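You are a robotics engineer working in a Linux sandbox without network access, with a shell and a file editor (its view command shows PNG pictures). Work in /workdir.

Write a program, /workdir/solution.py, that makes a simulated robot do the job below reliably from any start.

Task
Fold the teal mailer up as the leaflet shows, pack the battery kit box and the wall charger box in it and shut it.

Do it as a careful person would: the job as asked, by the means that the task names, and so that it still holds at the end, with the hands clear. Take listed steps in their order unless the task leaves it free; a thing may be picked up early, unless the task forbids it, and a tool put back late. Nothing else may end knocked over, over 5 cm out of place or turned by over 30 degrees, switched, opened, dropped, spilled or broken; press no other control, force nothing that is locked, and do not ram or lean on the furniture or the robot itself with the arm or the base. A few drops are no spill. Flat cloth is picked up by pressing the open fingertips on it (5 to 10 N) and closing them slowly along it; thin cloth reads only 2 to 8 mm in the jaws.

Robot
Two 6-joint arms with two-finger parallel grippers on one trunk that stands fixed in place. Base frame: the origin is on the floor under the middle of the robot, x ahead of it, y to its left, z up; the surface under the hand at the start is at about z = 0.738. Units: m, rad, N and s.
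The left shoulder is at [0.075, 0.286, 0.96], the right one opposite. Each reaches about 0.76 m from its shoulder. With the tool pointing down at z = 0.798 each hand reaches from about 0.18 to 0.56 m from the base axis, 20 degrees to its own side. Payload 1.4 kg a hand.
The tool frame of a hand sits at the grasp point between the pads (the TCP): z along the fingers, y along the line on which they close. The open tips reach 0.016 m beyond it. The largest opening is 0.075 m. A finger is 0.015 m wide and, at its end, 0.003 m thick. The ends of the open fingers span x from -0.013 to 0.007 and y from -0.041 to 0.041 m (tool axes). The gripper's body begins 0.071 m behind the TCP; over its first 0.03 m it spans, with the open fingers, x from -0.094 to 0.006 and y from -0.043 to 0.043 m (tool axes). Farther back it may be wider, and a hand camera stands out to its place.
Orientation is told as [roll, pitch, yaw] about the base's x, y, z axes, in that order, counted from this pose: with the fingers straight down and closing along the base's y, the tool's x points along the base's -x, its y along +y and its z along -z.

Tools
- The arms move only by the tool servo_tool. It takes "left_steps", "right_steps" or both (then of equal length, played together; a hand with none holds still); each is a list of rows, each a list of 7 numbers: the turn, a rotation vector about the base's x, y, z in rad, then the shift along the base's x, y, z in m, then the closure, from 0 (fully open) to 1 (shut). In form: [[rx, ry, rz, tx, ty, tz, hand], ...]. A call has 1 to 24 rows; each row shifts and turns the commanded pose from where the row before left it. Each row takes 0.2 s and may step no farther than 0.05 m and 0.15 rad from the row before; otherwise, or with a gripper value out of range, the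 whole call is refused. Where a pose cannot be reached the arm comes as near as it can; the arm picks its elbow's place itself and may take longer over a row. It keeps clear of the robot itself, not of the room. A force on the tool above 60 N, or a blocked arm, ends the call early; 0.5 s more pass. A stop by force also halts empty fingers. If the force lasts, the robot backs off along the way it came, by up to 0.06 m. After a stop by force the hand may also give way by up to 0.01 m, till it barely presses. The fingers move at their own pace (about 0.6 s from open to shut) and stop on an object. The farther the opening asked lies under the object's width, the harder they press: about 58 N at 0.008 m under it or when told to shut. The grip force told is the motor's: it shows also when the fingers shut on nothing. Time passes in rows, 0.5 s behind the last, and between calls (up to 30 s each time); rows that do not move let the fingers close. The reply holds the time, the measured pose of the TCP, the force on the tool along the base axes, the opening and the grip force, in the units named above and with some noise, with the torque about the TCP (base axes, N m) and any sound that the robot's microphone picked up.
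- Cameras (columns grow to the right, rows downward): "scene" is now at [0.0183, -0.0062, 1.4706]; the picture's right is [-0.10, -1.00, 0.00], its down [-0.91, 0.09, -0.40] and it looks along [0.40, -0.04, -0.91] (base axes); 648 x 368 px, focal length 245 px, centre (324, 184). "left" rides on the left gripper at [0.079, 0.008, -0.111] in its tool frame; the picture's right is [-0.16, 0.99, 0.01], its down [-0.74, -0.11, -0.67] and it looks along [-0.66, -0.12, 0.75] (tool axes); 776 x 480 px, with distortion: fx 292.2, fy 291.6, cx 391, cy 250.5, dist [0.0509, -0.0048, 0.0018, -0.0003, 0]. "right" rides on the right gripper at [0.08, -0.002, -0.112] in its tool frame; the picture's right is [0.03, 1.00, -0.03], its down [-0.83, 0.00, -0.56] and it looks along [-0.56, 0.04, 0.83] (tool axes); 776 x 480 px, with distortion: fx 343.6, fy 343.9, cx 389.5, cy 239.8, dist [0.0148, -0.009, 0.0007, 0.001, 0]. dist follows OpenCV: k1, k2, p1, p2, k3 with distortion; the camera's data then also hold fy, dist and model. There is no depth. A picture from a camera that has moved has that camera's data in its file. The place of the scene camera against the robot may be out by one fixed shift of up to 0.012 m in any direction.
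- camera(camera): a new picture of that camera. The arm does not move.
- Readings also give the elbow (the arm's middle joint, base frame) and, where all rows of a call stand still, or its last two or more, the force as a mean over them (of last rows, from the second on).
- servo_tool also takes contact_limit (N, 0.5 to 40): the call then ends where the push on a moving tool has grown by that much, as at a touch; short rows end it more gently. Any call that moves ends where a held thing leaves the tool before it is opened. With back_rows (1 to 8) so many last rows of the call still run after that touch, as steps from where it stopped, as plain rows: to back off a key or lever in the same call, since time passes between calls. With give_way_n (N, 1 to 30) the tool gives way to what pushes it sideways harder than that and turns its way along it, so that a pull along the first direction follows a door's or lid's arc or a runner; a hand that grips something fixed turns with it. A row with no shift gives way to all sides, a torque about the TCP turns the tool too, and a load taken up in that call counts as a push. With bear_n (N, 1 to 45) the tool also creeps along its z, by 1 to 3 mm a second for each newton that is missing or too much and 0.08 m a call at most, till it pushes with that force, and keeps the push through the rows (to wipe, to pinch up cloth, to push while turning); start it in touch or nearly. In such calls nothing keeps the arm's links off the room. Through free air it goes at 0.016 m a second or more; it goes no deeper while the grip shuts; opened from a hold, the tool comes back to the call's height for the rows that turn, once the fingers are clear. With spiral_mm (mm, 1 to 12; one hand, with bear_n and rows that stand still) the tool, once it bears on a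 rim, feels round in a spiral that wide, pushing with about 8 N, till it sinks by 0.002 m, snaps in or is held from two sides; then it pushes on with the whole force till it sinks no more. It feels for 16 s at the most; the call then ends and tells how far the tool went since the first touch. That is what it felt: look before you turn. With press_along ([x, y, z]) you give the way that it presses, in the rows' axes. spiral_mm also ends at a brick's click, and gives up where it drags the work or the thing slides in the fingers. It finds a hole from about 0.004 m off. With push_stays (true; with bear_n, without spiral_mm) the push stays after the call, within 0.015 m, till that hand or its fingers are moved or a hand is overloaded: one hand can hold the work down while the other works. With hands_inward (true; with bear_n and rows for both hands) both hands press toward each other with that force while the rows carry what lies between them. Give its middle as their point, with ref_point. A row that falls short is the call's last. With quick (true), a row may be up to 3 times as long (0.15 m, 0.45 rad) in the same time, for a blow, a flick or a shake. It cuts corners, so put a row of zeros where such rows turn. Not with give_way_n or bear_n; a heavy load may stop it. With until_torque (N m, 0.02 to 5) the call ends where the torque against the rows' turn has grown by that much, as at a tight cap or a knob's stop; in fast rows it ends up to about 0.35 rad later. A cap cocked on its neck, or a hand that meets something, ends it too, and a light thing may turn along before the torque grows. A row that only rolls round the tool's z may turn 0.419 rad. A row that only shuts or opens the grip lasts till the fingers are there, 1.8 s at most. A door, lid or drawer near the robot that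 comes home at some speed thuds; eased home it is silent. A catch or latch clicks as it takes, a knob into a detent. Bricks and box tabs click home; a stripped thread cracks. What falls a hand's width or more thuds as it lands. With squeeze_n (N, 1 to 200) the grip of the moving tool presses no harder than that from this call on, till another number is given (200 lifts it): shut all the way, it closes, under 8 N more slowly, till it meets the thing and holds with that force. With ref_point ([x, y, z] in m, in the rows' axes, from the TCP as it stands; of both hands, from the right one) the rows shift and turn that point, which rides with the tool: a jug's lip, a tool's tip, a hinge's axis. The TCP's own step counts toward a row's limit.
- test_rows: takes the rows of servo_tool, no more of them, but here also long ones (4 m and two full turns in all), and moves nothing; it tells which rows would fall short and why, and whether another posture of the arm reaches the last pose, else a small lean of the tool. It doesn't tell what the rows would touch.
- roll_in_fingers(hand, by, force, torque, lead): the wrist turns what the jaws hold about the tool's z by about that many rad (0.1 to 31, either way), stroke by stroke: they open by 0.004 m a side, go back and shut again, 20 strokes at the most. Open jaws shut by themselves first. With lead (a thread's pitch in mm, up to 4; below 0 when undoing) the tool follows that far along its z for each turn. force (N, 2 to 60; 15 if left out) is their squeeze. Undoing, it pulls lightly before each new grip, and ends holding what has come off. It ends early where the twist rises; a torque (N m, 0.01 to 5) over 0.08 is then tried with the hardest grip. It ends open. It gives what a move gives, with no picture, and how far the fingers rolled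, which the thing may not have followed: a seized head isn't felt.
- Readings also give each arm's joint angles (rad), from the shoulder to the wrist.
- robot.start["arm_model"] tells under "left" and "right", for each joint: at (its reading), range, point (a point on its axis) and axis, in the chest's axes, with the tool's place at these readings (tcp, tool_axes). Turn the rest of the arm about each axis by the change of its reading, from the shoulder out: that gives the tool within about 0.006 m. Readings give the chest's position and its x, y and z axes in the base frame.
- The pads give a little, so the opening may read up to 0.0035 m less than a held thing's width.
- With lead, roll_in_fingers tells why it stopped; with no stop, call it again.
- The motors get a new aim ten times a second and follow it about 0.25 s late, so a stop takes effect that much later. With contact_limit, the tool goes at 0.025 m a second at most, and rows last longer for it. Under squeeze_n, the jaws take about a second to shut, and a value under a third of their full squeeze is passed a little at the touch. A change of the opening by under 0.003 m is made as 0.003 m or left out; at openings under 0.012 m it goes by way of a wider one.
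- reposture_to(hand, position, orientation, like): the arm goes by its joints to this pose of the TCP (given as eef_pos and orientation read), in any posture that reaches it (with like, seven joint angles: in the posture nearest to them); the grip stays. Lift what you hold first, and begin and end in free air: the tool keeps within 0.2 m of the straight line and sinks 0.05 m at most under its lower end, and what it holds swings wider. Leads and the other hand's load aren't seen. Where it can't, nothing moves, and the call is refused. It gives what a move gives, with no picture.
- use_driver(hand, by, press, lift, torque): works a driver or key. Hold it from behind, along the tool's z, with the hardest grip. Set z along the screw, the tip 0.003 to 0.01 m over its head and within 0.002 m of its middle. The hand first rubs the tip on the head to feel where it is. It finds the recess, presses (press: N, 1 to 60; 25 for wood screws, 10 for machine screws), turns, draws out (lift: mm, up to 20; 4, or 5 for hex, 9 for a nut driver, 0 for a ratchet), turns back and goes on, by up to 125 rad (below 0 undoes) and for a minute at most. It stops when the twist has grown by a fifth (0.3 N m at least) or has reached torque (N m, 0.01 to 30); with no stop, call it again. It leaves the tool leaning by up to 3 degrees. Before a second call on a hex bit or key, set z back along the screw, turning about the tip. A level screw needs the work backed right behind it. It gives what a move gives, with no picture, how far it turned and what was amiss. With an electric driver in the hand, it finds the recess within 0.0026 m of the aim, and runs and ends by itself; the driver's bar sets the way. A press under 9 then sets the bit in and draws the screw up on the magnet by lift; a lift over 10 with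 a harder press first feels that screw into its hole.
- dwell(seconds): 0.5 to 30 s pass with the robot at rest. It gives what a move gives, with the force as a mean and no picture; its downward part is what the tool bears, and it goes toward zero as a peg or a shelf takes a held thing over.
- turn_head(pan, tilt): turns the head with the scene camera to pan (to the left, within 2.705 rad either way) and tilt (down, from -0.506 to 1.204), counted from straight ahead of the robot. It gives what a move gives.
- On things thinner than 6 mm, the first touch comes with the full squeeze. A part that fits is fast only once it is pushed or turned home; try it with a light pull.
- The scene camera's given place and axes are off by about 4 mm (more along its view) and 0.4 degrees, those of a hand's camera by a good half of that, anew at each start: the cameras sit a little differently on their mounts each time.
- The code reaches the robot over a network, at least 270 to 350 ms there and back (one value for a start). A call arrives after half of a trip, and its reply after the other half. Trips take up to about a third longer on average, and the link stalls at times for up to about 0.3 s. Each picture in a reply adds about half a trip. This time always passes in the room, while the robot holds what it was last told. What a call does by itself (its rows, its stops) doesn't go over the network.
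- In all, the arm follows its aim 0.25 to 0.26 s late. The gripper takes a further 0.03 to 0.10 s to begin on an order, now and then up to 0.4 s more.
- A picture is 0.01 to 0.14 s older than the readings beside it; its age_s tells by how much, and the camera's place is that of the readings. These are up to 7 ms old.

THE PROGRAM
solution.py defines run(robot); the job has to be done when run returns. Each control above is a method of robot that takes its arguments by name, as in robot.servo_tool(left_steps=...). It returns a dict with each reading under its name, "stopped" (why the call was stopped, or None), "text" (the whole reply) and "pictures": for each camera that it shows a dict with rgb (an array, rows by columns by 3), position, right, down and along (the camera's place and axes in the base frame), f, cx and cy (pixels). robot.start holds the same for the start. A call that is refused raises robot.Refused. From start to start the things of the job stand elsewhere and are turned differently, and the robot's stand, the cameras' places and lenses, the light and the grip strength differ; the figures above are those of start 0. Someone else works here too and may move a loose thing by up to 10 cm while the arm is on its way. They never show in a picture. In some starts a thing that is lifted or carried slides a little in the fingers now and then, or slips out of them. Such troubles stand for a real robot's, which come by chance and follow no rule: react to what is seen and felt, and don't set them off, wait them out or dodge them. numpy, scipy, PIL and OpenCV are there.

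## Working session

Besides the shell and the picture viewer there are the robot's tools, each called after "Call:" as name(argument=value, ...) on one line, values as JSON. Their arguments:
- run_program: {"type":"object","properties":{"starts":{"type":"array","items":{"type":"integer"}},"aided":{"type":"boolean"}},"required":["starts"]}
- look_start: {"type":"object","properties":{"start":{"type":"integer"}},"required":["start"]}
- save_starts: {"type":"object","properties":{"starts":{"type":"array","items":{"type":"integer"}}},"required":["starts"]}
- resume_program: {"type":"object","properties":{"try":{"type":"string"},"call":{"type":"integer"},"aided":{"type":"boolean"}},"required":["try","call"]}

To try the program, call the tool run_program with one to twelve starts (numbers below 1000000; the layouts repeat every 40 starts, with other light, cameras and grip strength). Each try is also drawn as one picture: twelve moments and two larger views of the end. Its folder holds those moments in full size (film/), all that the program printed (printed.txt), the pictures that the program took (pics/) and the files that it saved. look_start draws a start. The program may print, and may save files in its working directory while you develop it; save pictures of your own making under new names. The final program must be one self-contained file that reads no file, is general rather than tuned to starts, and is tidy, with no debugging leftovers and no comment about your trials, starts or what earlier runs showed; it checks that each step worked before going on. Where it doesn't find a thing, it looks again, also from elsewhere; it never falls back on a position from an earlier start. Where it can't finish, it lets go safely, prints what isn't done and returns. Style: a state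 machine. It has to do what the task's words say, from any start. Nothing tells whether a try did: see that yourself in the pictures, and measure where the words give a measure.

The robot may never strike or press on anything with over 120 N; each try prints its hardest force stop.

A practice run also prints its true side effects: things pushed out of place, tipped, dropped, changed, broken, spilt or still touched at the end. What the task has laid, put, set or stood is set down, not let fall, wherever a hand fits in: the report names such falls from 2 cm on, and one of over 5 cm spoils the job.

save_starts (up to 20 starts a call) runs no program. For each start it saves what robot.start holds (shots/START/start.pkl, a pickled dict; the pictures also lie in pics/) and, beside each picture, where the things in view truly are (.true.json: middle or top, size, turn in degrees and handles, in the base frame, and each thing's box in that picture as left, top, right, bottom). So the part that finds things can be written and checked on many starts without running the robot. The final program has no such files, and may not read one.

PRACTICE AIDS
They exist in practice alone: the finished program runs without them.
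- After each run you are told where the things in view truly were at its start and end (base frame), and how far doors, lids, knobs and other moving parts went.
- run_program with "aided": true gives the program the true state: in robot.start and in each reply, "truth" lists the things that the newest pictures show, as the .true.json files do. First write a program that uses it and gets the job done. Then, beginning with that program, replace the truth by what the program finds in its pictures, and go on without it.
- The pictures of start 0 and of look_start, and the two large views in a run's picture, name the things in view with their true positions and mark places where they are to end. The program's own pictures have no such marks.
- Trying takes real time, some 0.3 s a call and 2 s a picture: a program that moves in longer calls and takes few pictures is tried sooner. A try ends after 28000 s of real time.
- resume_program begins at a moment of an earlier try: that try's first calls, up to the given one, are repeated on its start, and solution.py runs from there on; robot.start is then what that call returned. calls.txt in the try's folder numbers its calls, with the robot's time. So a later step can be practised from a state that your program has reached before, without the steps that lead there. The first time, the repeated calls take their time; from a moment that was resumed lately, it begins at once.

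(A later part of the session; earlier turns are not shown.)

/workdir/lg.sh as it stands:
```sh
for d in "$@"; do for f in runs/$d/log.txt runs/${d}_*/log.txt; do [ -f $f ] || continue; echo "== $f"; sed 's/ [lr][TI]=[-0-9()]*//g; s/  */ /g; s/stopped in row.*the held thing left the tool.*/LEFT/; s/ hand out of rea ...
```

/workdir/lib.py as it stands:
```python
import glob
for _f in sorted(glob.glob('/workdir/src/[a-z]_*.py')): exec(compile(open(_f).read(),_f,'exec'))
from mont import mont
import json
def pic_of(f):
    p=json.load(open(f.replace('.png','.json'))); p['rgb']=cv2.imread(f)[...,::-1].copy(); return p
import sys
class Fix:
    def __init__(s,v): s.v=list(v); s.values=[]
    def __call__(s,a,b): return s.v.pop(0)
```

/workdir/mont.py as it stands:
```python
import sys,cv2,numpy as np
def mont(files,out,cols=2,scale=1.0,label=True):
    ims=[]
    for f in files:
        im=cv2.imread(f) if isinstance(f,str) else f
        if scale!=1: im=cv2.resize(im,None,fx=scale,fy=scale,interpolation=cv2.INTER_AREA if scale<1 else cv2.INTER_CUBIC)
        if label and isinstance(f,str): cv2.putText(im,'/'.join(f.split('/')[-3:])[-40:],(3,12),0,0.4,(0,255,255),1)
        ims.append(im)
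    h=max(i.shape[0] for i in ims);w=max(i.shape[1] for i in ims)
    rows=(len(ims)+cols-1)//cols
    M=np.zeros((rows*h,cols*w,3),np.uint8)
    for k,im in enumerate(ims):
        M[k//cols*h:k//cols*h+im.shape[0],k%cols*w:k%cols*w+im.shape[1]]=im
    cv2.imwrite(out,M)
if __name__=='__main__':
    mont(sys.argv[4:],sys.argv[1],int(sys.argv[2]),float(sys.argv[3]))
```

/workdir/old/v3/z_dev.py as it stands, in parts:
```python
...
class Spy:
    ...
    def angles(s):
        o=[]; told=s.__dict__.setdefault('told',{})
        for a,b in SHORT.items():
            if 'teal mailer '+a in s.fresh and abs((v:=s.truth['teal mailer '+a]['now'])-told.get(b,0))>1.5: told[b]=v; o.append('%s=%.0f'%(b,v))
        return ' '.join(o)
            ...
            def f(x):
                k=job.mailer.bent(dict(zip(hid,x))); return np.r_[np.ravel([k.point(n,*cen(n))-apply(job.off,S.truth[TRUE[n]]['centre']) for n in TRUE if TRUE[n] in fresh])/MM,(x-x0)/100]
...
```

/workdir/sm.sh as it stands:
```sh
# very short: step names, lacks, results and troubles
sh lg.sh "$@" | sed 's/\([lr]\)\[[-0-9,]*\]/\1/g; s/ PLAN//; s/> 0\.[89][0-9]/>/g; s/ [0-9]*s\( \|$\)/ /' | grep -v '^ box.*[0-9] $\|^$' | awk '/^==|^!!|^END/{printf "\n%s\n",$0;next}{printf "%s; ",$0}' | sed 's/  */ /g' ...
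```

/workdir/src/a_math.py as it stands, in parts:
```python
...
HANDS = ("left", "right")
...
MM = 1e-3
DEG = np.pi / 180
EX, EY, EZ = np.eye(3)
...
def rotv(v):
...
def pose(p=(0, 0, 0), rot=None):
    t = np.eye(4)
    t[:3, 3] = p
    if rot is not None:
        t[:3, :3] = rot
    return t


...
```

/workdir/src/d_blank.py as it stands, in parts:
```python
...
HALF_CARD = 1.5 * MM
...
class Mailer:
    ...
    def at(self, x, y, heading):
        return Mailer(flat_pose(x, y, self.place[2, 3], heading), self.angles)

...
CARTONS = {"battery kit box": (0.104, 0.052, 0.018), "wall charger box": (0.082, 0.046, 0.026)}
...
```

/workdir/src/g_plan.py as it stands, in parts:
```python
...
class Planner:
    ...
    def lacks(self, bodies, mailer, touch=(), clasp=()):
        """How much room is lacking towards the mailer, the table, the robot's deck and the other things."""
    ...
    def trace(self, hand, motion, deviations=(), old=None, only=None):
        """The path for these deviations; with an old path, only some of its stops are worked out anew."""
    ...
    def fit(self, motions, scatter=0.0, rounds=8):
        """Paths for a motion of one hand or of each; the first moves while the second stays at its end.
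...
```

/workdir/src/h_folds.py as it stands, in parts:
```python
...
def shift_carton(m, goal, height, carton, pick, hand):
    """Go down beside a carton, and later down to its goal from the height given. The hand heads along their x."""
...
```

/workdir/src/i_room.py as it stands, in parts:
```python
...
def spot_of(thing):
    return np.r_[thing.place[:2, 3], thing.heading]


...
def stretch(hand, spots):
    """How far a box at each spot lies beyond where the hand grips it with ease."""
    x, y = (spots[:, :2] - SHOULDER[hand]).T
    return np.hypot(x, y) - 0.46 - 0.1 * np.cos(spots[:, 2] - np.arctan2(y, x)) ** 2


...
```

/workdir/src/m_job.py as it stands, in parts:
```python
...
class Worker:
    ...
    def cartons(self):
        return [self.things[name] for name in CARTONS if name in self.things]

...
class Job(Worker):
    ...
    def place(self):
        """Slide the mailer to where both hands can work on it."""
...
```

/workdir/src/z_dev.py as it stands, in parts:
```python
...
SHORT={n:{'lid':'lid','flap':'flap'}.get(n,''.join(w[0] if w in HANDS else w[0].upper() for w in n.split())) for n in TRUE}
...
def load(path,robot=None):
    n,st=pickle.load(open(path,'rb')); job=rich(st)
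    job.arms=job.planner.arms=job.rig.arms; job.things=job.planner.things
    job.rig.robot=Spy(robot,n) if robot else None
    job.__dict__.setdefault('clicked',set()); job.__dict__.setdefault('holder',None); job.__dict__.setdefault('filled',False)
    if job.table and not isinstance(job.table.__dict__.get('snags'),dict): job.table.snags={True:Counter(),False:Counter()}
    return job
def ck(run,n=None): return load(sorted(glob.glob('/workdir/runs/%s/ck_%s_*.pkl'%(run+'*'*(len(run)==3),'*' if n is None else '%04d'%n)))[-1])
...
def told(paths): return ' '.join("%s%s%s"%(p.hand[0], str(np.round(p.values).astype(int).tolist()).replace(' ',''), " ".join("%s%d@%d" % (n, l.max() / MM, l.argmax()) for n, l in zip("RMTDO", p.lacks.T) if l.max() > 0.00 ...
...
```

```bash
cd /workdir && cat src/e_rig.py src/i_room.py
```

```text
# ---------------------------------------------------------------- the robot as a whole

class Trouble(Exception):
    """A step did not work out."""


def attitude(heading, tilt=0.0, roll=0.0):
    """A hand's turn, in degrees: its body lies towards the heading from its tips; tilt swings the tips that way."""
    return rotv(heading * DEG * EZ) @ rotv(roll * DEG * EX) @ rotv(-tilt * DEG * EY) @ TOOL_DOWN


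@dataclass
class Stop:
    """A pose of the fingertips on a path, the opening (mm) and push (N) there, and what the mailer does then.

    The fingers may touch and clasp what is named. The push acts at a point told from the fingertips."""
    pose: np.ndarray
    opening: float = 0.0
    force: tuple = (0.0, 0.0, 0.0)
    mailer: Mailer = None
    touch: tuple = ()
    clasp: tuple = ()
    speed: float = 0.08
    pause: int = 0
    exact: bool = False
    then: str = None
    held: bool = True
    at: tuple = (0.0, 0.0, 0.0)

    def shifted(self, by, **changes):
        return replace(self, pose=pose(by) @ self.pose, **changes)

    def rows_from(self, last):
        shift, turn = gap(last.pose, self.pose)
        return 1 + int(max(np.linalg.norm(shift) / (0.2 * self.speed), np.linalg.norm(turn) / min(0.1, 1.5 * self.speed),
                           np.linalg.norm(np.subtract(self.force, last.force)) / min(4, 80 * self.speed),
                           abs(self.opening - last.opening) / 8 * (self.speed < 0.07)))


class Rig:
    """Moves the fingertips to true poses and takes pictures."""

    def __init__(self, robot):
        self.robot = robot
        self.arms = {hand: Arm(robot.start, hand) for hand in HANDS}
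        self.scene_fix = np.eye(4)
        self.clicks = 0

    def call(self, name, **arguments):
        try:
            reply = getattr(self.robot, name)(**arguments)
        except self.robot.Refused as refusal:
            raise Trouble(f"a call was refused: {refusal}") from refusal
        for arm in self.arms.values():
            arm.take(reply)
        self.clicks += sum(line.count("click") for line in reply["text"].split("\n") if line.startswith("heard"))
        return reply

    def look(self, name):
        view = View(name, self.robot.camera(camera=name)["pictures"][name])
        if name == "scene":
            view.pose = view.pose @ self.scene_fix
        else:
            arm = self.arms[name]
            arm.q = arm.solve_read(view.pose @ inv(arm.mount), arm.q)
            view.pose = arm.true_camera(arm.q, arm.way)
            doubt = np.interp(len(arm.sightings), [0, 1, 5, 7], [6, 3.5, 2.5, 1])
            view.cov = np.diag(np.repeat([0.003, 0.012], 3) * doubt) ** 2
        for hand, arm in self.arms.items():
            balls = arm.balls(arm.q, arm.width / MM)
            view.hide(np.vstack([balls[:2 * len(FINGER) + 25], balls[-6:]]) if hand == name else balls)
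        return view

    def send(self, aims, **options):
        """Send one call's worth of aims. Gives how many are done, and why the call was cut short if it was."""
        rows, ends = {hand: [] for hand in aims}, [0]
        count = len(next(iter(aims.values())))
        for k in range(int(np.ceil(count / np.ceil(count / 22)))):
            gaps = {hand: gap(self.arms[hand].aim, aims[hand][k][0]) for hand in aims}
            pieces = 1 + int(max(max(np.linalg.norm(shift) / 0.048, np.linalg.norm(turn) / 0.145)
                                 for shift, turn in gaps.values()))
            if k and ends[-1] + pieces > 24:
                break
            ends.append(ends[-1] + pieces)
            for hand, (shift, turn) in gaps.items():
                self.arms[hand].aim, opening = aims[hand][k]
                rows[hand] += [np.r_[turn / pieces, shift / pieces, np.clip(1 - opening / WIDE, 0, 1)].tolist()] * pieces
        reply = self.call("servo_tool", **{hand + "_steps": rows[hand] for hand in aims}, **options)
        why = reply["stopped"] or next((line for line in reply["text"].split("\n") if "out of reach" in line), None)
        if not why:
            return len(ends) - 1, None
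        for hand, arm in self.arms.items():
            if reply["stopped"] or hand + " hand out of reach" in reply["text"]:
                arm.aim, arm.aim_known = read_pose(reply, hand), False
        row = re.search(r"row (\d+)", why)
        return int(np.searchsorted(ends, int(row[1]) if row else 1)) - 1, why

    def play(self, aims, **options):
        """Go through lists of aims. Card that slips from the fingers, or a row a little short, is no reason to stop."""
        hitches, carrying = 0, any(self.arms[hand].cargo for hand in aims)
        while any(aims.values()):
            done, why = self.send(aims, **options)
            if why:
                hitches += 1
                short = re.search(r"short by ([\d.]+) m", why)
                done += hitches * bool(short)
                if hitches > 8 or not (float(short[1]) < 0.05 if short else "left the tool" in why and not carrying):
                    raise Trouble(why)
            aims = {hand: rest[done:] for hand, rest in aims.items()}

    def fix_aim(self, hand):
        """After a call that was cut short, tell the robot the hand's aim anew."""
        arm = self.arms[hand]
        turn = Rotation.from_matrix(arm.aim[:3, :3] @ TOOL_DOWN).as_euler("xyz")
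        if arm.aim_known:
            return
        with suppress(Trouble):
            self.call("reposture_to", hand=hand, position=arm.aim[:3, 3].tolist(), orientation=turn.tolist(),
                      like=np.insert(arm.aim_q, 2, 0).tolist())
            arm.aim_known = True

    def move(self, paths, **options):
        """Lead the fingertips along straight lines through stops; the hands pass their k-th stops together."""
        arms = {hand: self.arms[hand] for hand in paths}
        last = {hand: Stop(arm.goal, arm.opening, arm.push) for hand, arm in arms.items()}
        rows, first = {hand: [] for hand in paths}, {hand: arm.opening for hand, arm in arms.items()}
        for stops in zip(*paths.values()):
            stops = dict(zip(paths, stops))
            count = max(stops[hand].rows_from(last[hand]) for hand in paths)
            for hand, arm in arms.items():
                a, b = last[hand], stops[hand]
                arm.push_at = b.at
                for u in np.arange(1, count + 1) / count:
                    arm.push = (1 - u) * np.asarray(a.force) + u * np.asarray(b.force)
                    arm.opening = (1 - u) * a.opening + u * b.opening
                    rows[hand].append(arm.row_to(arm.solve(blend(a.pose, b.pose, u), arm.goal_q)[0]))
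                rows[hand] += [arm.row_to(arm.goal_q)] * max(stop.pause for stop in stops.values())
            last = stops
        if any(opening != first[hand] for hand in paths for _, opening in rows[hand]):
            # The fingers answer about a row sooner than the arm.
            for hand in paths:
                aims, openings = zip(*rows[hand])
                rows[hand] = list(zip(aims + aims[-1:], (first[hand],) + openings))
        self.play(rows, **options)

    def settle(self, hands, within=0.0012, tries=3):
        """Trim the aims until the fingertips rest where they should."""
        for _ in range(tries):
            rows = {}
            for hand in hands:
                arm = self.arms[hand]
                if np.linalg.norm(gap(arm.tip, arm.goal)[0]) > within:
                    goal = arm.goal_q
                    short = goal - arm.q
                    arm.trim += 0.8 * short * (short * arm.way > 0)
                    arm.trim += 0.5 * short * (short * arm.way <= 0)
                    arm.goal_q = goal - short * (np.abs(short) > 0.002)
                    rows[hand] = [arm.row_to(goal)]
            if not rows:
                return
            self.play(rows)

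    def arrive(self, hand):
        self.settle([hand], tries=1)
        shift = gap(self.arms[hand].tip, self.arms[hand].goal)[0]
        if np.linalg.norm(shift) > 0.009 and self.arms[hand].force @ unit(shift) < -4:
            raise Trouble("something is in the way of the fingers")
        self.settle([hand], tries=2)

    def steady(self, hand, stop):
        self.settle([hand], 0.002)

    def check_hold(self, hand, stop):
        if np.linalg.norm(gap(self.arms[hand].tip, stop.pose)[0]) > 0.022:
            raise Trouble("the finger has slipped off the edge")

    def check_pinch(self, hand, stop):
        if self.arms[hand].width < 0.0008:
            raise Trouble("the fingers have missed the card")

    def press_on(self, hand, within=0.0012, tries=5):
        """Push harder until the fingertips have got as far as they should against what resists them."""
        arm = self.arms[hand]
        way = unit(arm.push)
        for _ in range(tries):
            short = gap(arm.tip, arm.goal)[0] @ way
            if short < within:
                return
            stiffness = 1 / (way @ arm.compliance() @ way)
            self.move({hand: [Stop(arm.goal, arm.opening, arm.push + min(3.0, 0.3 + stiffness * short) * way)]})

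    def slide(self, paths):
        """Drag what the hands hold along these stops, and pull harder at the end until it has come all the way."""
        arms = {hand: self.arms[hand] for hand in paths}
        offsets = {hand: gap(arm.tip, arm.goal)[0] for hand, arm in arms.items()}
        self.move(paths)
        for _ in range(4):
            shorts = {hand: (gap(arm.tip, arm.goal)[0] - offsets[hand]) * [1, 1, 0] for hand, arm in arms.items()}
            if max(map(np.linalg.norm, shorts.values())) < 0.004:
                return
            self.move({hand: [Stop(arm.goal, arm.opening, arm.push + np.clip(200 * shorts[hand], -1.5, 1.5), pause=1)]
                       for hand, arm in arms.items()})

    def ratchet(self, hand, stop):
        """Squeeze again and again until the doubled wall is as thin as it should be."""
        arm, stop = self.arms[hand], replace(stop, speed=0.08)
        for _ in range(8):
            if arm.width > 0.0105:
                self.move({hand: [replace(stop, opening=arm.width / MM + 7, pause=1), stop]})
        if arm.width < 0.005:
            raise Trouble("the side wall has slipped from the fingers")

    def press_home(self, hand, stop):
        """Press as hard as the robot allows, with the fingers loose and rocked against the wall by turns, until the tabs click."""
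        arm = self.arms[hand]
        for rock in (-4, 2, -5, 4, -3, 5, -4):
            more = np.clip(49 + 4 * (rock < 0) - np.linalg.norm(arm.force), -4, min(8, 64 - np.linalg.norm(arm.push)))
            rocked = pose(stop.at, rotv(SIDE[hand] * rock * DEG * stop.pose[0, :3])) @ pose(np.negative(stop.at))
            self.move({hand: [replace(stop, pose=stop.pose @ rocked, opening=stop.opening + 4 * (rock < 0),
                                      force=arm.push + more * unit(arm.push))]})
            if self.clicks and rock > 0:
                return

    def relax(self, holder=None):
        """Let the arms rest where they are and open the fingers; only a hand that holds the mailer down goes on doing so."""
        for hand, arm in self.arms.items():
            arm.push, arm.trim, arm.goal_q = -10.0 * (hand == holder) * EZ, np.zeros(6), arm.q
            if not arm.cargo and arm.width > 0.001 and hand != holder:
                arm.opening = np.clip(arm.width / MM + 12, 44, WIDE)
        self.play({hand: [arm.row_to(arm.q)] * 3 for hand, arm in self.arms.items()}, squeeze_n=200)

    def open_to(self, hand, opening, **options):
        if opening != self.arms[hand].opening:
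            self.arms[hand].opening = opening
            self.play({hand: [(self.arms[hand].aim, opening)]}, **options)

    def swing(self, routes):
        """Go by the joints through these lists of joint angles, all hands in the same time."""
        ways, lengths = {}, {}
        for hand, route in routes.items():
            arm = self.arms[hand]
            knots = [arm.goal_q, *route]
            ways[hand] = np.vstack([knots[0]] + [np.linspace(a, b, 9)[1:] for a, b in zip(knots, knots[1:])])
            poses = [arm.chain(q)[0] for q in ways[hand]]
            lengths[hand] = np.cumsum([0] + [max(np.linalg.norm(shift) / 0.04, np.linalg.norm(turn) / 0.13, 1e-6)
                                             for shift, turn in map(gap, poses, poses[1:])])
        sizes = np.r_[0.3, np.ones(int(max(length[-1] for length in lengths.values()))), 0.5, 0.2, 0.06]
        rows = {}
        for hand, length in lengths.items():
            arm, rows[hand] = self.arms[hand], []
            for u in np.cumsum(sizes) / sizes.sum() * length[-1]:
                arm.trim *= 0.7
                rows[hand].append(arm.row_to(np.array([np.interp(u, length, joint) for joint in ways[hand].T])))
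        self.play(rows)
        for hand in routes:
            self.arms[hand].learn_lag()


# ---------------------------------------------------------------- where things should lie

WORK_PLACE = np.array([0.425, 0.07, 0.0])
FLAT_PLACE = np.array([0.402, 0.11, 4 * DEG])
WORK_LEEWAY = np.array([0.012, 0.07, 5 * DEG])


def laid_out(points, spots):
    """The points, given in a thing's own frame, for each of its spots (x, y, heading)."""
    x, y, heading = np.asarray(spots).T[..., None]
    u, v, z = np.asarray(points).T
    return np.stack(np.broadcast_arrays(x + u * np.cos(heading) - v * np.sin(heading),
                                        y + u * np.sin(heading) + v * np.cos(heading), z), -1)


def spot_of(thing):
    return np.r_[thing.place[:2, 3], thing.heading]


def all_spots(xs, ys, headings):
    return np.stack(np.meshgrid(xs, ys, np.multiply(headings, DEG)), -1).reshape(-1, 3)


def outline_points(m):
    panel, point = (column[(EDGES[3] > 0) & EDGES[4]][::3] for column in EDGES[:2])
    return np.einsum("nij,nj->ni", m.stack[panel, :3, :3], point) + m.stack[panel, :3, 3]


def awkwardness(m, table, spots):
    """How badly the mailer would lie at each spot for the next folds."""
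    def lack(points, wanted):
        return np.maximum(wanted - table.gaps(laid_out(points, spots)).min(1), 0)

    cost = (((spots - (FLAT_PLACE if m.flat else WORK_PLACE)) / WORK_LEEWAY) ** 2).sum(1)
    if m.flat:
        # The front edge needs room for the hand and gives no hold where it is flush with the table's rim.
        # Nothing may swing up under the robot's deck.
        edge = laid_out([(-0.135, 0.05, 0), (-0.135, -0.05, 0)], spots)
        rim = sample(table.rim, on_grid(edge))
        room = np.minimum(edge[..., 0].max(1) - 0.212, np.maximum(rim - 0.032, np.minimum(-rim, -0.005)).min(1))
        room = np.minimum(room, laid_out(outline_points(Mailer(np.eye(4))), spots)[..., 0].min(1) - DECK[1, 0] - 0.008)
        cost = np.sqrt(cost) + (np.maximum(-room, 0) / 0.004) ** 2 + (np.maximum(np.abs(spots[:, 1]) - 0.22, 0) / 0.02) ** 2
    else:
        beside = [(u, side * v, table.z + z) for side in (1, -1) for u in (-0.02, 0.05) for v, z in ((0.28, 0), (0.33, 0.005))]
        cost += np.minimum(lack(beside, 0) / 0.005, 2) ** 2
    corners = laid_out([(u, v, 0) for u, v in ((-0.05, 0.1), (-0.05, -0.1), (0, 0.15), (0, -0.15))], spots)
    overhang = np.maximum(-sample(table.rim, on_grid(corners)).min(1), 0)
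    across = laid_out([(0, v, 0) for v in np.arange(-0.25, 0.25, 0.01)], spots)
    uneven = sample(table.plain, on_grid(across)).min(1) < 0.005
    snags = sum(weight * np.exp(-(((spots - snag) / [0.025, 0.04, 0.15]) ** 2).sum(1)) for snag, weight in table.snags[m.flat].items())
    return cost + (lack(outline_points(m.at(0, 0, 0)), table.margin) / 0.004) ** 2 + (overhang / 0.005) ** 2 + uneven + snags


def best_spot(m, table):
    spots = all_spots(np.arange(0.305, 0.45, 0.01), np.arange(-0.2, 0.3, 0.015), range(-48, 49, 4))
    return spots[awkwardness(m, table, spots).argmin()]


def sliding_way(m, table, goal):
    """Poses of the mailer from here to the goal, drawn back towards the robot where it would meet something."""
    start, points = spot_of(m), outline_points(m.at(0, 0, 0))
    way = [m]
    for spot in np.linspace(start, goal, 3 + int(np.linalg.norm((goal - start) * [1, 1, 0.25]) / 0.05))[1:-1]:
        nearer = spot - np.outer(np.arange(0, 0.06, 0.005), EX)
        room = np.minimum(table.gaps(laid_out(points, nearer)).min(1), table.margin)
        way.append(m.at(*nearer[(room + 0.2 * nearer[:, 0]).argmax()]))
    return way + [m.at(*goal)]


def working_zone(m, table, spot):
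    """For each cell, how far it lies outside the room that the mailer and the hands will need."""
    way = sliding_way(m, table, spot)
    raised = way[-1].bent({wall: max(m.angles[wall], 42) for wall in ("front", "back")})
    way += sliding_way(raised, table, best_spot(raised, table))
    beside = [way[-1].point("base", x, side * y) for x, y in ((-170, 200), (-70, 390), (100, 390), (300, 260)) for side in (1, -1)]
    return distance_to(np.any([hull(beside)] + [hull(outline_points(now)) for now in way], 0)) - 0.01


def footprint(carton, margin=0.0):
    return [(x * carton.size[0], y * (carton.size[1] + 2 * margin), 0) for x in (-0.5, 0, 0.5) for y in (-0.5, 0, 0.5)]


def taken(mailer, cartons):
    """For each cell, how far it lies from the mailer and the boxes."""
    return distance_to(np.any([hull(apply(mailer.frames[name], PANELS[name].corners)) for name in NAMES]
                              + [hull(apply(carton.place, footprint(carton))) for carton in cartons], 0))


def crowding(carton, spots, distance, margin=0.0):
    """How far a box at each spot would reach into what a map of distances stands for."""
    return np.maximum(-sample(distance, on_grid(laid_out(footprint(carton, margin), spots))).min(1), 0)


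def stretch(hand, spots):
    """How far a box at each spot lies beyond where the hand grips it with ease."""
    x, y = (spots[:, :2] - SHOULDER[hand]).T
    return np.hypot(x, y) - 0.46 - 0.1 * np.cos(spots[:, 2] - np.arctan2(y, x)) ** 2


def parking_spots(carton, hand, table, zone, others):
    """Places for a box outside the working zone, the best first."""
    spots = all_spots(np.arange(0.22, 0.62, 0.02), SIDE[hand] * np.arange(-0.1, 0.7, 0.02), range(-90, 91, 30))
    x, y = (spots[:, :2] - SHOULDER[hand]).T
    cost = (crowding(carton, spots, zone) / 0.01 + crowding(carton, spots, np.minimum(table.plain - 0.003, others - 0.02), 0.015) / 0.002
            + np.maximum(stretch(hand, spots), 0) / 0.01 + np.abs(np.hypot(x, y) - 0.36) / 0.1
            + np.linalg.norm(spots[:, :2] - WORK_PLACE[:2], axis=1) / 0.15)
    chosen = []
    for _ in range(25):
        chosen.append(spots[cost.argmin()])
        cost[np.abs((spots - chosen[-1]) * [1, 1, 0.1]).max(1) < 0.045] = np.inf
    return [flat_pose(x, y, table.z, heading) for x, y, heading in chosen]


def far_side(carton, hand):
    """The one of a box's four sides that faces away from the arm, in its own axes."""
    return max((EX, -EX, EY, -EY), key=lambda side: (carton.place[:2, :3] @ side) @ unit(carton.place[:2, 3] - SHOULDER[hand])
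               + 0.25 * abs(side[1]))


def nearer_spot(carton, hand, table, others):
    """A place that a box can be drawn to by its far side, and where it can be gripped."""
    moves = all_spots(np.arange(-0.2, 0.05, 0.01), np.arange(-0.2, 0.21, 0.01), range(-45, 46, 15))
    length, start, room = np.hypot(*moves.T[:2]), spot_of(carton), np.minimum(table.plain, others - 0.008)
    askew = 1 + dot(laid_out([far_side(carton, hand)], np.outer(start[2] + moves[:, 2] / 2, EZ))[:, 0, :2], unit(moves[:, :2]))
    cost = (np.maximum(stretch(hand, start + moves), 0) / 0.01 + length / 0.1 + np.abs(moves[:, 2]) * 0.3 / (length + 0.01)
            + sum(crowding(carton, start + u * moves, room) for u in (0.2, 0.4, 0.6, 0.8, 1)) / 0.008 + 10 * (length < 0.03)
            + (askew / 0.08) ** 2)
    x, y, heading = start + moves[cost.argmin()]
    return flat_pose(x, y, table.z, heading)
```

```bash
cd /workdir && sh sm.sh 111_start40 111_start52; cat > tmp/d1.py <<'E'
from lib import *
for run,n in (('111_start40',450),('111_start52',474)):
    job=ck(run,n); m=job.mailer
    print(run,spot_of(m),{SHORT[k]:round(v) for k,v in m.angles.items()})
    for carton,y in zip(job.cartons,(0.033,-0.038)):
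        print(carton.name,spot_of(carton)*[1000,1000,1/DEG],carton.size*1000)
        for hand in HANDS:
            print(hand,'stretch',stretch(hand,spot_of(carton)[None]))
            goal=m.place@pose([0.002,y,HALF_CARD])
            for end in map(carton.facing,(carton.heading,carton.heading+np.pi)):
                p,l,_=job.planner.fit({hand:partial(shift_carton,m,goal,0.09,end)})
                print('  ',end.heading/DEG,told(p),l)
E
python3 - < tmp/d1.py
```

```text
== runs/111_start40/log.txt
 box b 594,-305 0 was 600,-300 0; 63 drag l r; [76] stopped in row 2 (right hand): the arm was blocked (hand on something outside); 
!! place: stopped in row 2 (right hand): the arm was blocked (hand on something outside) > @364,162/-5.4 >
90 drag l r > @358,184/29.1; 143 lift_front r l > tilt7.8 B=8; 163 drag l r > @365,192/24.9 tilt6.3; 180 raise_front rR3@8 l > @377,194/26.1 F=40 B=25; 198 drag r > @377,145/-4.1; 213 raise_back r l > B=43; 225 drag r > @423,75/1.5; 240 crease_back lR6@0 r > B=83 lBE=-15 rBE=-13; 260 crease_front r l B3@8 > F=84 lFE=-12 rFE=-13; 275 crease_back_ear l r > @428,74/0.7 B=79 lBE=79 lW=-0(-19) rW=-5; 295 twist_front_ear l r > lFE=83 lW=-0(-19); 313 crease_back_ear r l > B=67 lW=-1(-19) rBE=85; 329 twist_front_ear r l > lW=-2(-19) rFE=85; 347 lift_side l r > lW=-3(-19); 364 lift_side r l > lW=-4(-19); 380 stand_back l r > B=85 lW=-12; 394 fold_side lM3@14 r; [412] heard: click, click > 0.78 F=89 lFE=83(90) lBE=79(90) lO=90; 423 fold_side r l B4@19 ; [438] heard: click, click > 0.72 rO=90; 450 draw_carton r; 453 draw_carton r; box b 547,-308 -0 was 554,-305 0; 463 draw_carton r; 466 draw_carton r; box b 502,-303 -1 was 507,-298 -0; 476 draw_carton r; 479 draw_carton r; box b 456,-298 -0 was 462,-293 -1; 487 draw_carton r; 490 draw_carton r; box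 b 409,-292 0 was 416,-288 -0; 500 draw_carton r; 503 draw_carton r; 512 draw_carton r; 515 draw_carton r; box b 257,-251 3 was 275,-205 -44; Not done: packing the battery kit box did not work, so the mailer is not folded, packed and shut.; 
END done 533 real 1366 cpu 176
== runs/111_start52/log.txt
 box b 365,-407 90 was 360,-400 -90; 93 drag l r > @377,83/-23.3; 145 lift_front l r > tilt7.6 B=8; 163 drag l r > @389,99/-1.2; 178 drag l r > @375,160/4.8; 196 raise_front r l > @387,158/6.8 F=42 B=26; 215 drag r > @415,174/0.1; 229 raise_back r l > B=43; 241 crease_back rM3@7 l > B=81 lBE=-2(-8) rBE=-1(-8); 260 crease_back r l > rBE=-3(-9); 279 crease_front r l B3@8 > F=85 lFE=-6(-10) lBE=-9 rFE=-11; 296 crease_back_ear l r > B=69 lBE=83; 311 twist_front_ear l r > lFE=85; 329 crease_back_ear r l > B=65 rBE=84; 344 twist_front_ear r l > rFE=85; 361 lift_side l r >; 379 lift_side r l >; 395 stand_back l r > B=86; 407 fold_side l r; [429] heard: click, click > F=88 lBE=82(90) lO=90; 439 fold_side rO3@2 l B3@19; [456] heard: click, click; [458] stopped in row 4 (right hand): the arm was blocked (hand on something outside); 
!! sides: stopped in row 4 (right hand): the arm was blocked (hand on something outside) > rBE=83(90) rO=89 > 0.70 rFE=85(90) rBE=83(90)
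474 draw_carton rO10@2; 477 draw_carton rO11@2; box b 343,-411 91 was 325,-407 90; 487 draw_carton r; 490 draw_carton r; box b 314,-414 91 was 303,-411 91; 498 draw_carton r; 
!! pack: the battery kit box has been moved > 0.79 > 0.74
518 draw_carton r; 
!! pack: the battery kit box has been moved > 0.79 > 0.74
538 draw_carton r; 
!! pack: the battery kit box has been moved > 0.79 > 0.74
558 draw_carton r; 
!! pack: the battery kit box has been moved > > 0.75
Not done: packing the battery kit box did not work, so the mailer is not folded, packed and shut.; 
END done 583 real 1386 cpu 175Traceback (most recent call last):
  File "<stdin>", line 3, in <module>
  File "/workdir/src/z_dev.py", line 49, in ck
    def ck(run,n=None): return load(sorted(glob.glob('/workdir/runs/%s/ck_%s_*.pkl'%(run+'*'*(len(run)==3),'*' if n is None else '%04d'%n)))[-1])
                                    ~~~~~~~~~~~~~~~~~~~~~~~~~~~~~~~~~~~~~~~~~~~~~~~~~~~~~~~~~~~~~~~~~~~~~~~~~~~~~~~~~~~~~~~~~~~~~~~~~~~~~~~~^^^^
IndexError: list index out of range
```

```bash
cd /workdir && ls runs/111_start40 runs/111_start52 | grep ck_04 | tr '\n' ' '; python3 - <<'E'
import re
s=open('/workdir/src/z_dev.py').read()
s=s.replace("""def ck(run,n=None): return load(sorted(glob.glob('/workdir/runs/%s/ck_%s_*.pkl'%(run+'*'*(len(run)==3),'*' if n is None else '%04d'%n)))[-1])""",
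"""def ck(run,n=9999): return load([f for f in sorted(glob.glob('/workdir/runs/%s/ck_*.pkl'%(run+'*'*(len(run)==3)))) if int(f[-9:-5])<=n][-1])""")
open('/workdir/src/z_dev.py','w').write(s)
E
python3 - < tmp/d1.py
```

```text
ck_0423_.pkl ck_0449_.pkl ck_0463_.pkl ck_0476_.pkl ck_0487_.pkl ck_0407_.pkl ck_0439_.pkl ck_0458_.pkl ck_0473_.pkl ck_0487_.pkl ck_0498_.pkl 111_start40 [0.4 0.1 0. ] {'F': 90, 'B': 90, 'lid': 2, 'flap': 0, 'lFE': 90, 'lBE': 90, 'lW': -14, 'lO': 90, 'lT': 90, 'lI': 90, 'rFE': 90, 'rBE': 90, 'rW': -6, 'rO': 90, 'rT': 90, 'rI': 90}
battery kit box [ 593.8 -305.4    0.1] [102.5  53.4  18. ]
left stretch [0.3]
   0.05689649901760364 l[55]R164@0 M21@4 T13@2 0.1648762486540788
   -179.9431035009824 l[-24]R214@0 M47@4 0.2141260516148849
right stretch [-0.]
   0.05689649901760364 r[17]R25@3 M21@4 O5@2 0.025940573671547302
   -179.9431035009824 r[4]R64@3 M37@4 O6@2 0.06484865672299507
wall charger box [ 265.3 -280.6  -32. ] [80.1 46.7 25.9]
left stretch [0.1]
   -31.98729191182992 l[24]R43@0 M8@4 D69@2 0.06982384118787904
   148.01270808817006 l[-12]R45@0 M42@4 D42@0 0.06438947595343134
right stretch [-0.3]
   -31.98729191182992 r[13]M43@4 D50@2 0.05083042470231076
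   148.01270808817006 r[22]R34@2 M12@4 0.034269030894999636
111_start52 [0.4 0.2 0. ] {'F': 90, 'B': 90, 'lid': 1, 'flap': 1, 'lFE': 90, 'lBE': 90, 'lW': 2, 'lO': 90, 'lT': 90, 'lI': 90, 'rFE': 90, 'rBE': 90, 'rW': 1, 'rO': 90, 'rT': 90, 'rI': 90}
battery kit box [ 365.1 -407.5   90. ] [104.7  53.9  18. ]
left stretch [0.2]
   89.95514905005133 l[-25]R149@0 M50@4 O21@2 0.1490140506308556
   -90.04485094994867 l[55]R74@0 M21@4 T11@2 O6@2 0.07402768658720794
right stretch [-0.1]
   89.95514905005133 r[48]R21@3 M13@4 O4@2 0.021736336994086756
   -90.04485094994867 r[47]R24@3 M12@4 O22@2 0.02465391597063896
wall charger box [ 362.6 -283.1   89.5] [78.7 46.  25.9]
left stretch [0.1]
   89.54729302979008 l[-24]R40@0 M55@4 O7@2 0.05503292280874386
   -90.45270697020993 l[50]M16@4 O4@2 0.016172424355360183
right stretch [-0.2]
   89.54729302979008 r[30] 0.004833440073761658
   -90.45270697020993 r[30]O3@2 0.004828285311281072
```

```bash
cd /workdir && sed -n 1,200p src/b_arm.py
```

```text
# ---------------------------------------------------------------- arms

JOINTS = [0, 1, 3, 4, 5, 6]
TOOL_DOWN = np.diag([-1.0, 1.0, -1.0])
TIP = pose([0, 0, 0.016])
WIDE = 75.0
EASY = np.array([0.16, 0.16, 0.43, 0.16, 0.3, 0.16])
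STIFFNESS = np.array([80.0, 80, 80, 10, 10, 10])

# An arm's errors: joint zeros, base pose, sag under load, link lengths, play, camera mount.
ZERO, BASE, SAG, LENGTH, PLAY, MOUNT = (slice(0, 6), slice(6, 12), slice(12, 18), slice(18, 21),
                                        slice(21, 27), slice(27, 33))
ERROR_MEAN = np.r_[np.zeros(12), 0, 0.001, 0.0005, 0.007, 0.007, 0.005, np.zeros(3), np.full(6, -0.0015),
                   np.zeros(6)]
ERROR_SPREAD = np.r_[0.02, 0.02, 0.02, 0.05, 0.04, 0.04, np.full(3, 0.012), np.full(3, 0.015),
                     1e-6, 0.001, 0.002, 0.005, 0.005, 0.005, np.full(3, 0.005), np.full(6, 0.0012),
                     0.002, 0.002, 0.003, np.full(3, 0.004)]


def finger_balls():
    """Balls (x, y, z, radius) that fill one shut finger, in the fingertip's frame."""
    balls = []
    for depth in (1, 4, 7, 11, 16, 22, 29, 37, 46, 56, 67, 78):
        thick = np.interp(depth, [0, 20, 50, 70], [2, 7.5, 21, 29])
        back = np.interp(depth, [0, 51, 62, 70], [-7, -50, -68, -92])
        radius = min(thick / 2, 6)
        for x in np.linspace(6 - radius, back + radius, 3 + depth // 12):
            balls += [(x, y, -depth, radius) for y in {radius, thick - radius}]
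    return np.array(balls) * MM


FINGER = finger_balls()
PALM = np.array([(x, y, -97, 11) for x in np.linspace(-83, -5, 5) for y in np.linspace(-37, 37, 5)]
                + [(-44, 0, z, 30) for z in range(-125, -190, -15)] + [(-80, 0, -114, 17)]) * MM
DECK = np.array([[-0.2, -0.45, 0.795], [0.15, 0.45, 0.855]])
SHOULDER = {hand: np.array([0.06, 0.3 * side]) for hand, side in SIDE.items()}
POSTS = np.array([(*spot, z, 0.06) for spot in SHOULDER.values() for z in (0.87, 0.92, 0.97)]
                 + [(0, 0, z, 0.05) for z in np.arange(0.9, 1.5, 0.05)])


def fingers(opening):
    finger = FINGER + [0, opening / 2 * MM, 0, 0]
    return np.vstack([finger, finger * [1, -1, 1, 1]])


def carry(t, balls):
    return np.c_[apply(t, balls[:, :3]), balls[:, 3]]


def ball_gap(a, b):
    return (cdist(a[:, :3], b[:, :3]) - a[:, 3:] - b[:, 3]).min()


def block_gap(balls, low, high):
    outside = np.maximum(low - balls[:, :3], balls[:, :3] - high)
    return (np.linalg.norm(np.maximum(outside, 0), axis=1) + np.minimum(outside.max(1), 0) - balls[:, 3]).min()


def deck_gap(balls):
    """How far an arm is from the robot's trunk, from the wrist on."""
    return min(block_gap(balls[:-14], *DECK), ball_gap(balls[:-14:2], POSTS))


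def read_pose(reply, hand):
    turn = Rotation.from_euler("xyz", reply[hand + "_orientation"]).as_matrix()
    return pose(reply[hand + "_eef_pos"], turn @ TOOL_DOWN)


class Arm:
    """Kinematics of one arm, what is known of its errors, and how its soft joints trail their aim."""

    def __init__(self, start, hand):
        model = start["arm_model"][hand]
        self.hand = hand
        chest = np.round(start["chest position"], 3)
        self.q0 = np.array(model["at"])[JOINTS]
        self.points = np.array(model["point"])[JOINTS] + chest
        self.axes = unit(np.array(model["axis"])[JOINTS])
        self.low, self.high = np.array(model["range"])[JOINTS].T
        self.tcp0 = pose(model["tcp"] + chest, Rotation.from_matrix(np.array(model["tool_axes"]).T).as_matrix())
        self.mount = inv(read_pose(start, hand)) @ picture_pose(start["pictures"][hand])
        self.errors = ERROR_MEAN.copy()
        self.sightings = []
        self.q = self.q0.copy()
        self.goal_q = self.q0.copy()
        self.aim_q = self.q0.copy()
        self.aim = self.tcp0.copy()
        self.aim_known = True
        self.way = np.zeros(6)
        self.trim = np.zeros(6)
        self.push = np.zeros(3)
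        self.push_at = np.zeros(3)
        self.opening = WIDE
        self.cargo = None
        # The lag of each joint is linear in (1, load, way, way * |load|).
        self.lag = np.zeros((6, 4))
        self.lag[:, 2] = [0.006, 0.008, 0.008, 0.018, 0.014, 0.012]
        self.lag[1:3, 3] = 0.0013
        spread = [[0.004, 1e-6, 0.004, 1e-6]] + [[0.004, 0.001, 0.004, 0.0007]] * 2 + [[0.005, 0.01, 0.007, 0.01]] * 3
        self.lag_cov = np.array([np.diag(s) ** 2 for s in spread])
        self.take(start)
        aside = pose([0.27, SIDE[hand] * 0.5, 0.96], attitude(SIDE[hand] * 20, 10))
        self.rest = self.reach(aside)[0]

    def take(self, reply):
        rough = np.array(reply[self.hand + "_joint angles"])[JOINTS]
        tcp, jac = self.jacobian(rough)
        shift, turn = gap(tcp, read_pose(reply, self.hand))
        weight = np.r_[np.full(3, 1 / 0.0001), np.full(3, 1 / 0.0005)]
        rows = np.vstack([jac * weight[:, None], np.eye(6) / 0.001])
        self.q = rough + np.linalg.lstsq(rows, np.r_[np.r_[shift, turn] * weight, np.zeros(6)], rcond=None)[0]
        self.force = np.array(reply.get(self.hand + "_mean force", reply[self.hand + "_force"]))
        self.width = reply[self.hand + "_width"]

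    def chain(self, q):
        rot, shift = np.eye(3), np.zeros(3)
        points, axes = np.zeros((6, 3)), np.zeros((6, 3))
        for j in range(6):
            points[j], axes[j] = rot @ self.points[j] + shift, rot @ self.axes[j]
            rot = rot @ rotv(self.axes[j] * (q[j] - self.q0[j]))
            shift = points[j] - rot @ self.points[j]
        return pose(shift, rot) @ self.tcp0, points, axes

    def jacobian(self, q):
        tcp, points, axes = self.chain(q)
        return tcp, np.vstack([cross(axes, tcp[:3, 3] - points).T, axes.T])

    def load(self, q, push=(0, 0, 0)):
        """The torque at each joint of the arm's own weight and of a push with the fingertips."""
        tcp, p, axes = self.chain(q)
        mass = np.array([0, 1.5, 1.0, 0.45, 0.4, 0.75])
        centre = np.array([p[0], (p[1] + p[2]) / 2, (p[2] + p[3]) / 2, p[4], p[5], apply(tcp, [-0.035, 0, -0.09])])
        moment = np.cumsum((mass[:, None] * centre)[::-1], 0)[::-1] - np.cumsum(mass[::-1])[::-1, None] * p
        weight = 9.81 * (moment[:, 0] * axes[:, 1] - moment[:, 1] * axes[:, 0])
        return weight - cross(axes, apply(tcp @ TIP, self.push_at) - p) @ push

    def true_tcp(self, q, way, errors=None, load=None):
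        e = self.errors if errors is None else errors
        load = self.load(q, self.push) if load is None else load
        tcp, p, _ = self.chain(q + e[ZERO] + e[SAG] * load + e[PLAY] * way)
        tcp[:3, 3] += e[LENGTH] @ (p[[2, 3, 5]] - p[[1, 2, 3]]) - self.points[0]
        return pose(self.points[0] + e[BASE][:3], rotv(e[BASE][3:])) @ tcp

    def true_camera(self, q, way, errors=None, load=None):
        e = self.errors if errors is None else errors
        return self.true_tcp(q, way, e, load) @ self.mount @ pose(e[MOUNT][:3], rotv(e[MOUNT][3:]))

    @property
    def tip(self):
        return self.true_tcp(self.q, self.way) @ TIP

    @property
    def goal(self):
        return self.true_tcp(self.goal_q, self.way) @ TIP

    def hand_balls(self, opening):
        """Balls that fill the gripper and its camera, in the fingertips' frame."""
        case = self.mount[:3, 3] - TIP[:3, 3] - 0.011 * self.mount[:3, 2]
        stalk = np.linspace([*case, 0.006], [-0.02, 0, case[2], 0.006], 9)
        return np.vstack([fingers(opening), PALM, stalk, [(*case, 0.017)]])

    def balls(self, q, opening, push=None, at=(0, 0, 0)):
        """Balls that fill the arm; with a push, where the robot takes its aim for that to lie."""
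        tcp, p, axes = self.chain(q + (self.errors[ZERO] if push is None else self.lead(q, push, at)))
        wrist = unit(p[4] - p[5] + 0.0353 * tcp[:3, 2])
        links = [(*(p[4] + u * wrist), 0.032) for u in (0.012, 0.036)]
        links += [(*(p[3] + u * axes[3]), 0.034) for u in (-0.012, 0.012)] + [(*(p[3] + p[4]) / 2, 0.03)]
        along = unit(p[3] - p[2])
        elbow = p[2] + 0.022 * along + 0.042 * cross(along, axes[2])
        links = np.vstack([links, np.linspace([*elbow, 0.075], [*p[3], 0.025], 9)[:-1],
                           np.linspace([*p[1], 0.045], [*p[2], 0.045], 6)])
        true = self.true_tcp(q, self.way) if push is None else tcp
        return np.vstack([carry(true @ TIP, self.hand_balls(opening)), carry(true @ inv(tcp), links)])

    def solve(self, target, q, forward=None, margin=0.05):
        """Joint angles near q that bring the fingertips to the target, and by how much they miss it."""
        forward = forward or (lambda q: self.true_tcp(q, self.way) @ TIP)
        last = np.inf
        for k in range(25):
            shift, turn = gap(forward(q), target)
            miss = np.r_[shift, 0.2 * turn]
            if miss @ miss < 1e-9 or (k > 5 and abs(miss @ miss - last) < 0.02 * last):
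                break
            last = miss @ miss
            jac = self.jacobian(q)[1] * np.r_[1, 1, 1, 0.2, 0.2, 0.2][:, None]
            step = jac.T @ np.linalg.solve(jac @ jac.T + 2e-5 * np.eye(6), miss)
            q = np.clip(q + step * min(1, 0.4 / np.abs(step).max()), self.low + margin, self.high - margin)
        return q, np.sqrt(miss @ miss)

    def ideal_joints(self, target):
        """The joint angles of a faultless arm without stops for a pose of the fingertips, and how far it falls short."""
        q, p, axes = self.q0.copy(), self.points, self.axes
        centre = p[5] + axes[5] * ((p[4] - p[5]) @ axes[5])
        upper, fore, short = np.linalg.norm([p[2] - p[1], p[3] - p[2], centre - p[3]], axis=1)
        moved = target @ inv(self.tcp0 @ TIP)
        turns = [turn_about(axes[0], centre - p[0], apply(moved, centre) - p[0])]
        back = rotv(-turns[0] * axes[0])
        wrist, rot = p[0] + back @ (apply(moved, centre) - p[0]), back @ moved[:3, :3]
        along = rot @ self.tcp0[:3, 2]
```

```bash
cd /workdir && sed -n 200,235p src/b_arm.py; cat > tmp/d2.py <<'E'
from lib import *
job=ck('111_start40',450); m0=job.mailer
c=job.cartons[0]
for n in CARTONS: job.things.pop(n)
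for spot in ((0.428,0.074,0),(0.415,0.174,0),(0.36,0.0,20*DEG),(0.36,0.2,-25*DEG)):
    m=m0.at(*spot)
    for hand in HANDS:
        print(spot,hand)
        for (x,y,h) in ((2,33,0),(2,-38,0),(2,33,180),(2,-38,180),(-30,0,90),(25,0,90),(-30,0,-90),(25,0,-90),(-10,40,90),(-10,-50,90),(-10,40,-90),(-10,-50,-90)):
            goal=m.place@pose([x*MM,y*MM,HALF_CARD],rotv(h*DEG*EZ))
            ok=[]
            for t in range(-20,55,10):
                p=job.planner.trace(hand,lambda pick,hand: shift_carton(m,goal,0.09,c,Fix([t]),hand)[3:])
                ok.append(p.lacks.max())
            print('  ',(x,y,h),' '.join('%3d'%max(v*1000,0) for v in ok)) if min(ok)<0.012 else 0
E
python3 - < tmp/d2.py
```

```text
        along = rot @ self.tcp0[:3, 2]
        span = wrist - short * unit(along - (along @ axes[1]) * axes[1]) - p[1]
        bend = np.arccos(np.clip((span @ span - upper ** 2 - fore ** 2) / (2 * upper * fore), -0.99, 0.99))
        elbow = bend - turn_about(axes[2], p[2] - p[1], p[3] - p[2])
        turns += [turn_about(axes[1], p[2] - p[1] + rotv(elbow * axes[2]) @ (p[3] - p[2]), span), elbow]
        done = rotv(turns[1] * axes[1]) @ rotv(elbow * axes[2])
        for j, was, wanted in ((3, cross(axes[1], self.tcp0[:3, 2]), cross(axes[1], along)), (4, self.tcp0[:3, 2], along),
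                               (5, self.tcp0[:3, 0], rot @ self.tcp0[:3, 0])):
            turns.append(turn_about(axes[j], was, done.T @ wanted))
            done = done @ rotv(turns[j] * axes[j])
        middle = (self.low + self.high) / 2
        return middle + wrap(q + turns - middle), max(0, np.linalg.norm(span) - 0.995 * (upper + fore))

    def reach(self, target):
        """Joint angles for a true pose of the fingertips, and how far (about in m) it lies outside easy reach."""
        q = self.ideal_joints(target)[0]
        error = inv(self.true_tcp(q - self.errors[ZERO], self.way) @ TIP) @ self.chain(q)[0] @ TIP
        q, short = self.ideal_joints(target @ error)
        q -= self.errors[ZERO]
        return q, short + 0.05 * (EASY - np.minimum(q - self.low, self.high - q)).max()

    def solve_read(self, target, q):
        return self.solve(target, q, lambda q: self.chain(q)[0], -0.05)[0]

    def lag_terms(self, q):
        load = self.load(q)
        return np.c_[np.ones(6), load, self.way, self.way * np.abs(load)]

    def lead(self, q, push, at=(0, 0, 0)):
        tcp, points, axes = self.chain(q)
        return cross(axes, apply(tcp @ TIP, at) - points) @ push / STIFFNESS

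    def compliance(self):
        return np.array([self.jacobian(self.goal_q)[1][:3] @ self.lead(self.goal_q, axis) for axis in np.eye(3)]).T

    def row_to(self, q):
(0.428, 0.074, 0) left
   (2, 33, 0)  47  41  41  41  28   1   3  15
   (2, -38, 0)  67  42  41  38  23   5   8  15
(0.428, 0.074, 0) right
   (2, 33, 0) 140 108  74  44  15   1   3  15
   (2, -38, 0) 100  65  36  38  17   5   8  15
(0.415, 0.174, 0) left
   (2, 33, 0)  37  41  41  44  34   1   2  15
   (2, -38, 0)  42  41  41  42  30   5   8  15
(0.415, 0.174, 0) right
   (2, -38, 0) 148 117  86  57  30   5   8  15
(0.36, 0.0, 0.3490658503988659) left
   (2, 33, 0)  27  41  40  33  13   1   3  15
   (2, -38, 0)  54  41  40  29  13   5   7  15
   (-10, 40, -90)  16  16  13   9  11  11  15  17
   (-10, -50, -90)  86  46  15   9  11  18  27  29
(0.36, 0.0, 0.3490658503988659) right
   (2, 33, 0)  58  42  41  41  27   1   3  15
   (2, -38, 0)  44  41  41  44  32   5   8  15
(0.36, 0.2, -0.4363323129985824) left
   (2, 33, 0)  27  41  41  44  34   0   2  15
   (2, -38, 0)  27  41  40  44  36   5   8  15
(0.36, 0.2, -0.4363323129985824) right
   (-10, -50, 90) 158 115  69  26  11  11  15  16
```

```bash
cd /workdir && cat ed.py && sed -n 60,160p src/d_blank.py
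```

```text
def sub(f,a,b,n=1):
    import glob
    f=f if '/' in f else glob.glob('/workdir/src/%s_*.py'%f)[0]
    s=open(f).read(); assert a in s,(f,a); open(f,'w').write(s.replace(a,b) if n==0 else s.replace(a,b,n))
def cut(f,a,b,new=''):
    import glob
    f=f if '/' in f else glob.glob('/workdir/src/%s_*.py'%f)[0]
    s=open(f).read(); i=s.index(a); j=s.index(b,i+1) if b else len(s); open(f,'w').write(s[:i]+new+s[j:])
        for name, angle in self.angles.items():
            panel = PANELS[name]
            turn = rotv(angle * DEG * panel.axis)
            self.frames[name] = self.frames[panel.parent] @ pose(panel.crease - turn @ panel.crease, turn)
        self.stack = np.array(list(self.frames.values()))
        self.heading = np.arctan2(-place[0, 1], place[1, 1])
        self.tilt = np.arccos(min(place[2, 2], 1)) / DEG
        self.level = rotv(self.heading * EZ)
        self.hinge = apply(place, PANELS["back"].crease)

    def bent(self, angles):
        return Mailer(self.place, self.angles | angles)

    def at(self, x, y, heading):
        return Mailer(flat_pose(x, y, self.place[2, 3], heading), self.angles)

    def rolled(self, side):
        """An outer wall stays upright only if the inner wall is rolled over it."""
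        return self.angles[side + " outer"] > 78

    def latched(self, side):
        return self.rolled(side) and self.angles[side + " top"] + self.angles[side + " inner"] > 160

    @property
    def flat(self):
        return self.angles["back"] < 12 or self.angles["front"] < 25

    @property
    def closed(self):
        return self.angles["back"] + self.angles["lid"] > 176 and min(self.angles[name] for name in ("flap", "left wing", "right wing")) > 70

    def turned(self, angle):
        return Mailer(pose(self.place[:3, 3], rotv(angle * EZ) @ self.place[:3, :3]), self.angles)

    def lying(self, tilt=0.0):
        """The mailer turned about the back wall's crease until its base lies on the table, or is tipped by so much."""
        return Mailer(pose(self.hinge, self.level @ rotv(tilt * DEG * EY)) @ pose(-PANELS["back"].crease), self.angles)

    def tipped(self, angle):
        """The mailer with its back wall on the table and its base turned up."""
        return self.bent({"back": angle}).lying(angle)

    def point(self, name, x, y, z=0.0):
        """Where the point of a panel is now that lies at x, y, z (mm) on the flat blank."""
        return apply(self.frames[name], np.array([x, y, z]) * MM)

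    def vector(self, name, x, y, z):
        return self.frames[name][:3, :3] @ [x, y, z]

    def locate(self, points):
        """For each panel and point: how far it lies beyond the outline, and how high over the middle of the card."""
        local = (points - self.stack[:, None, :3, 3]) @ self.stack[:, :3, :3]
        beyond = (SIDES[..., :2] @ local[..., :2].transpose(0, 2, 1) + SIDES[..., 2:]).max(1)
        return np.maximum(beyond, 0), local[..., 2]

    def hits(self, eye, points):
        """For each panel and point: how far behind the point the ray from the eye meets the panel, if it does."""
        start, local = ((p - self.stack[:, None, :3, 3]) @ self.stack[:, :3, :3] for p in (eye, points))
        share = start[..., 2] / (start[..., 2] - local[..., 2] + 1e-12)
        met = start[..., :2] + share[..., None] * (local - start)[..., :2]
        inside = (SIDES[..., :2] @ met.transpose(0, 2, 1) + SIDES[..., 2:]).max(1) < 0
        return np.where(inside & (share > 0), (share - 1) * np.linalg.norm(points - eye, axis=1), np.inf)

    def pierced(self, starts, ends):
        """Does any of these straight lines pass through the card?"""
        (a, first), (b, second) = self.locate(starts), self.locate(ends)
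        return bool(((a + b == 0) & (first * second < 0)).any())

    def gaps(self, balls):
        beyond, height = self.locate(balls[:, :3])
        return np.hypot(beyond, np.maximum(np.abs(height) - HALF_CARD, 0)) - balls[:, 3]


CARTONS = {"battery kit box": (0.104, 0.052, 0.018), "wall charger box": (0.082, 0.046, 0.026)}


@dataclass
class Carton:
    """A box to be packed: the pose of the middle of its underside, with x along its length, and its size."""
    name: str
    place: np.ndarray
    size: np.ndarray

    @property
    def heading(self):
        return np.arctan2(self.place[1, 0], self.place[0, 0])

    def points(self, shares):
        return apply(self.place, np.multiply(shares, self.size))

    def facing(self, heading):
        """The same box with its x turned end for end if that is nearer to the heading."""
        return replace(self, place=self.place @ pose(rot=rotv(np.pi * (np.cos(self.heading - heading) < 0) * EZ)))

    def gap(self, balls):
        return block_gap(carry(inv(self.place), balls), self.size * [-0.5, -0.5, 0], self.size * [0.5, 0.5, 1])

    def balls(self):
        radius = self.size[2] / 2
        x, y = self.size[:2] / 2 - 0.7 * radius
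        return carry(self.place, np.array([(u, v, radius, radius) for u in np.linspace(-x, x, 6) for v in (-y, 0, y)]))
```

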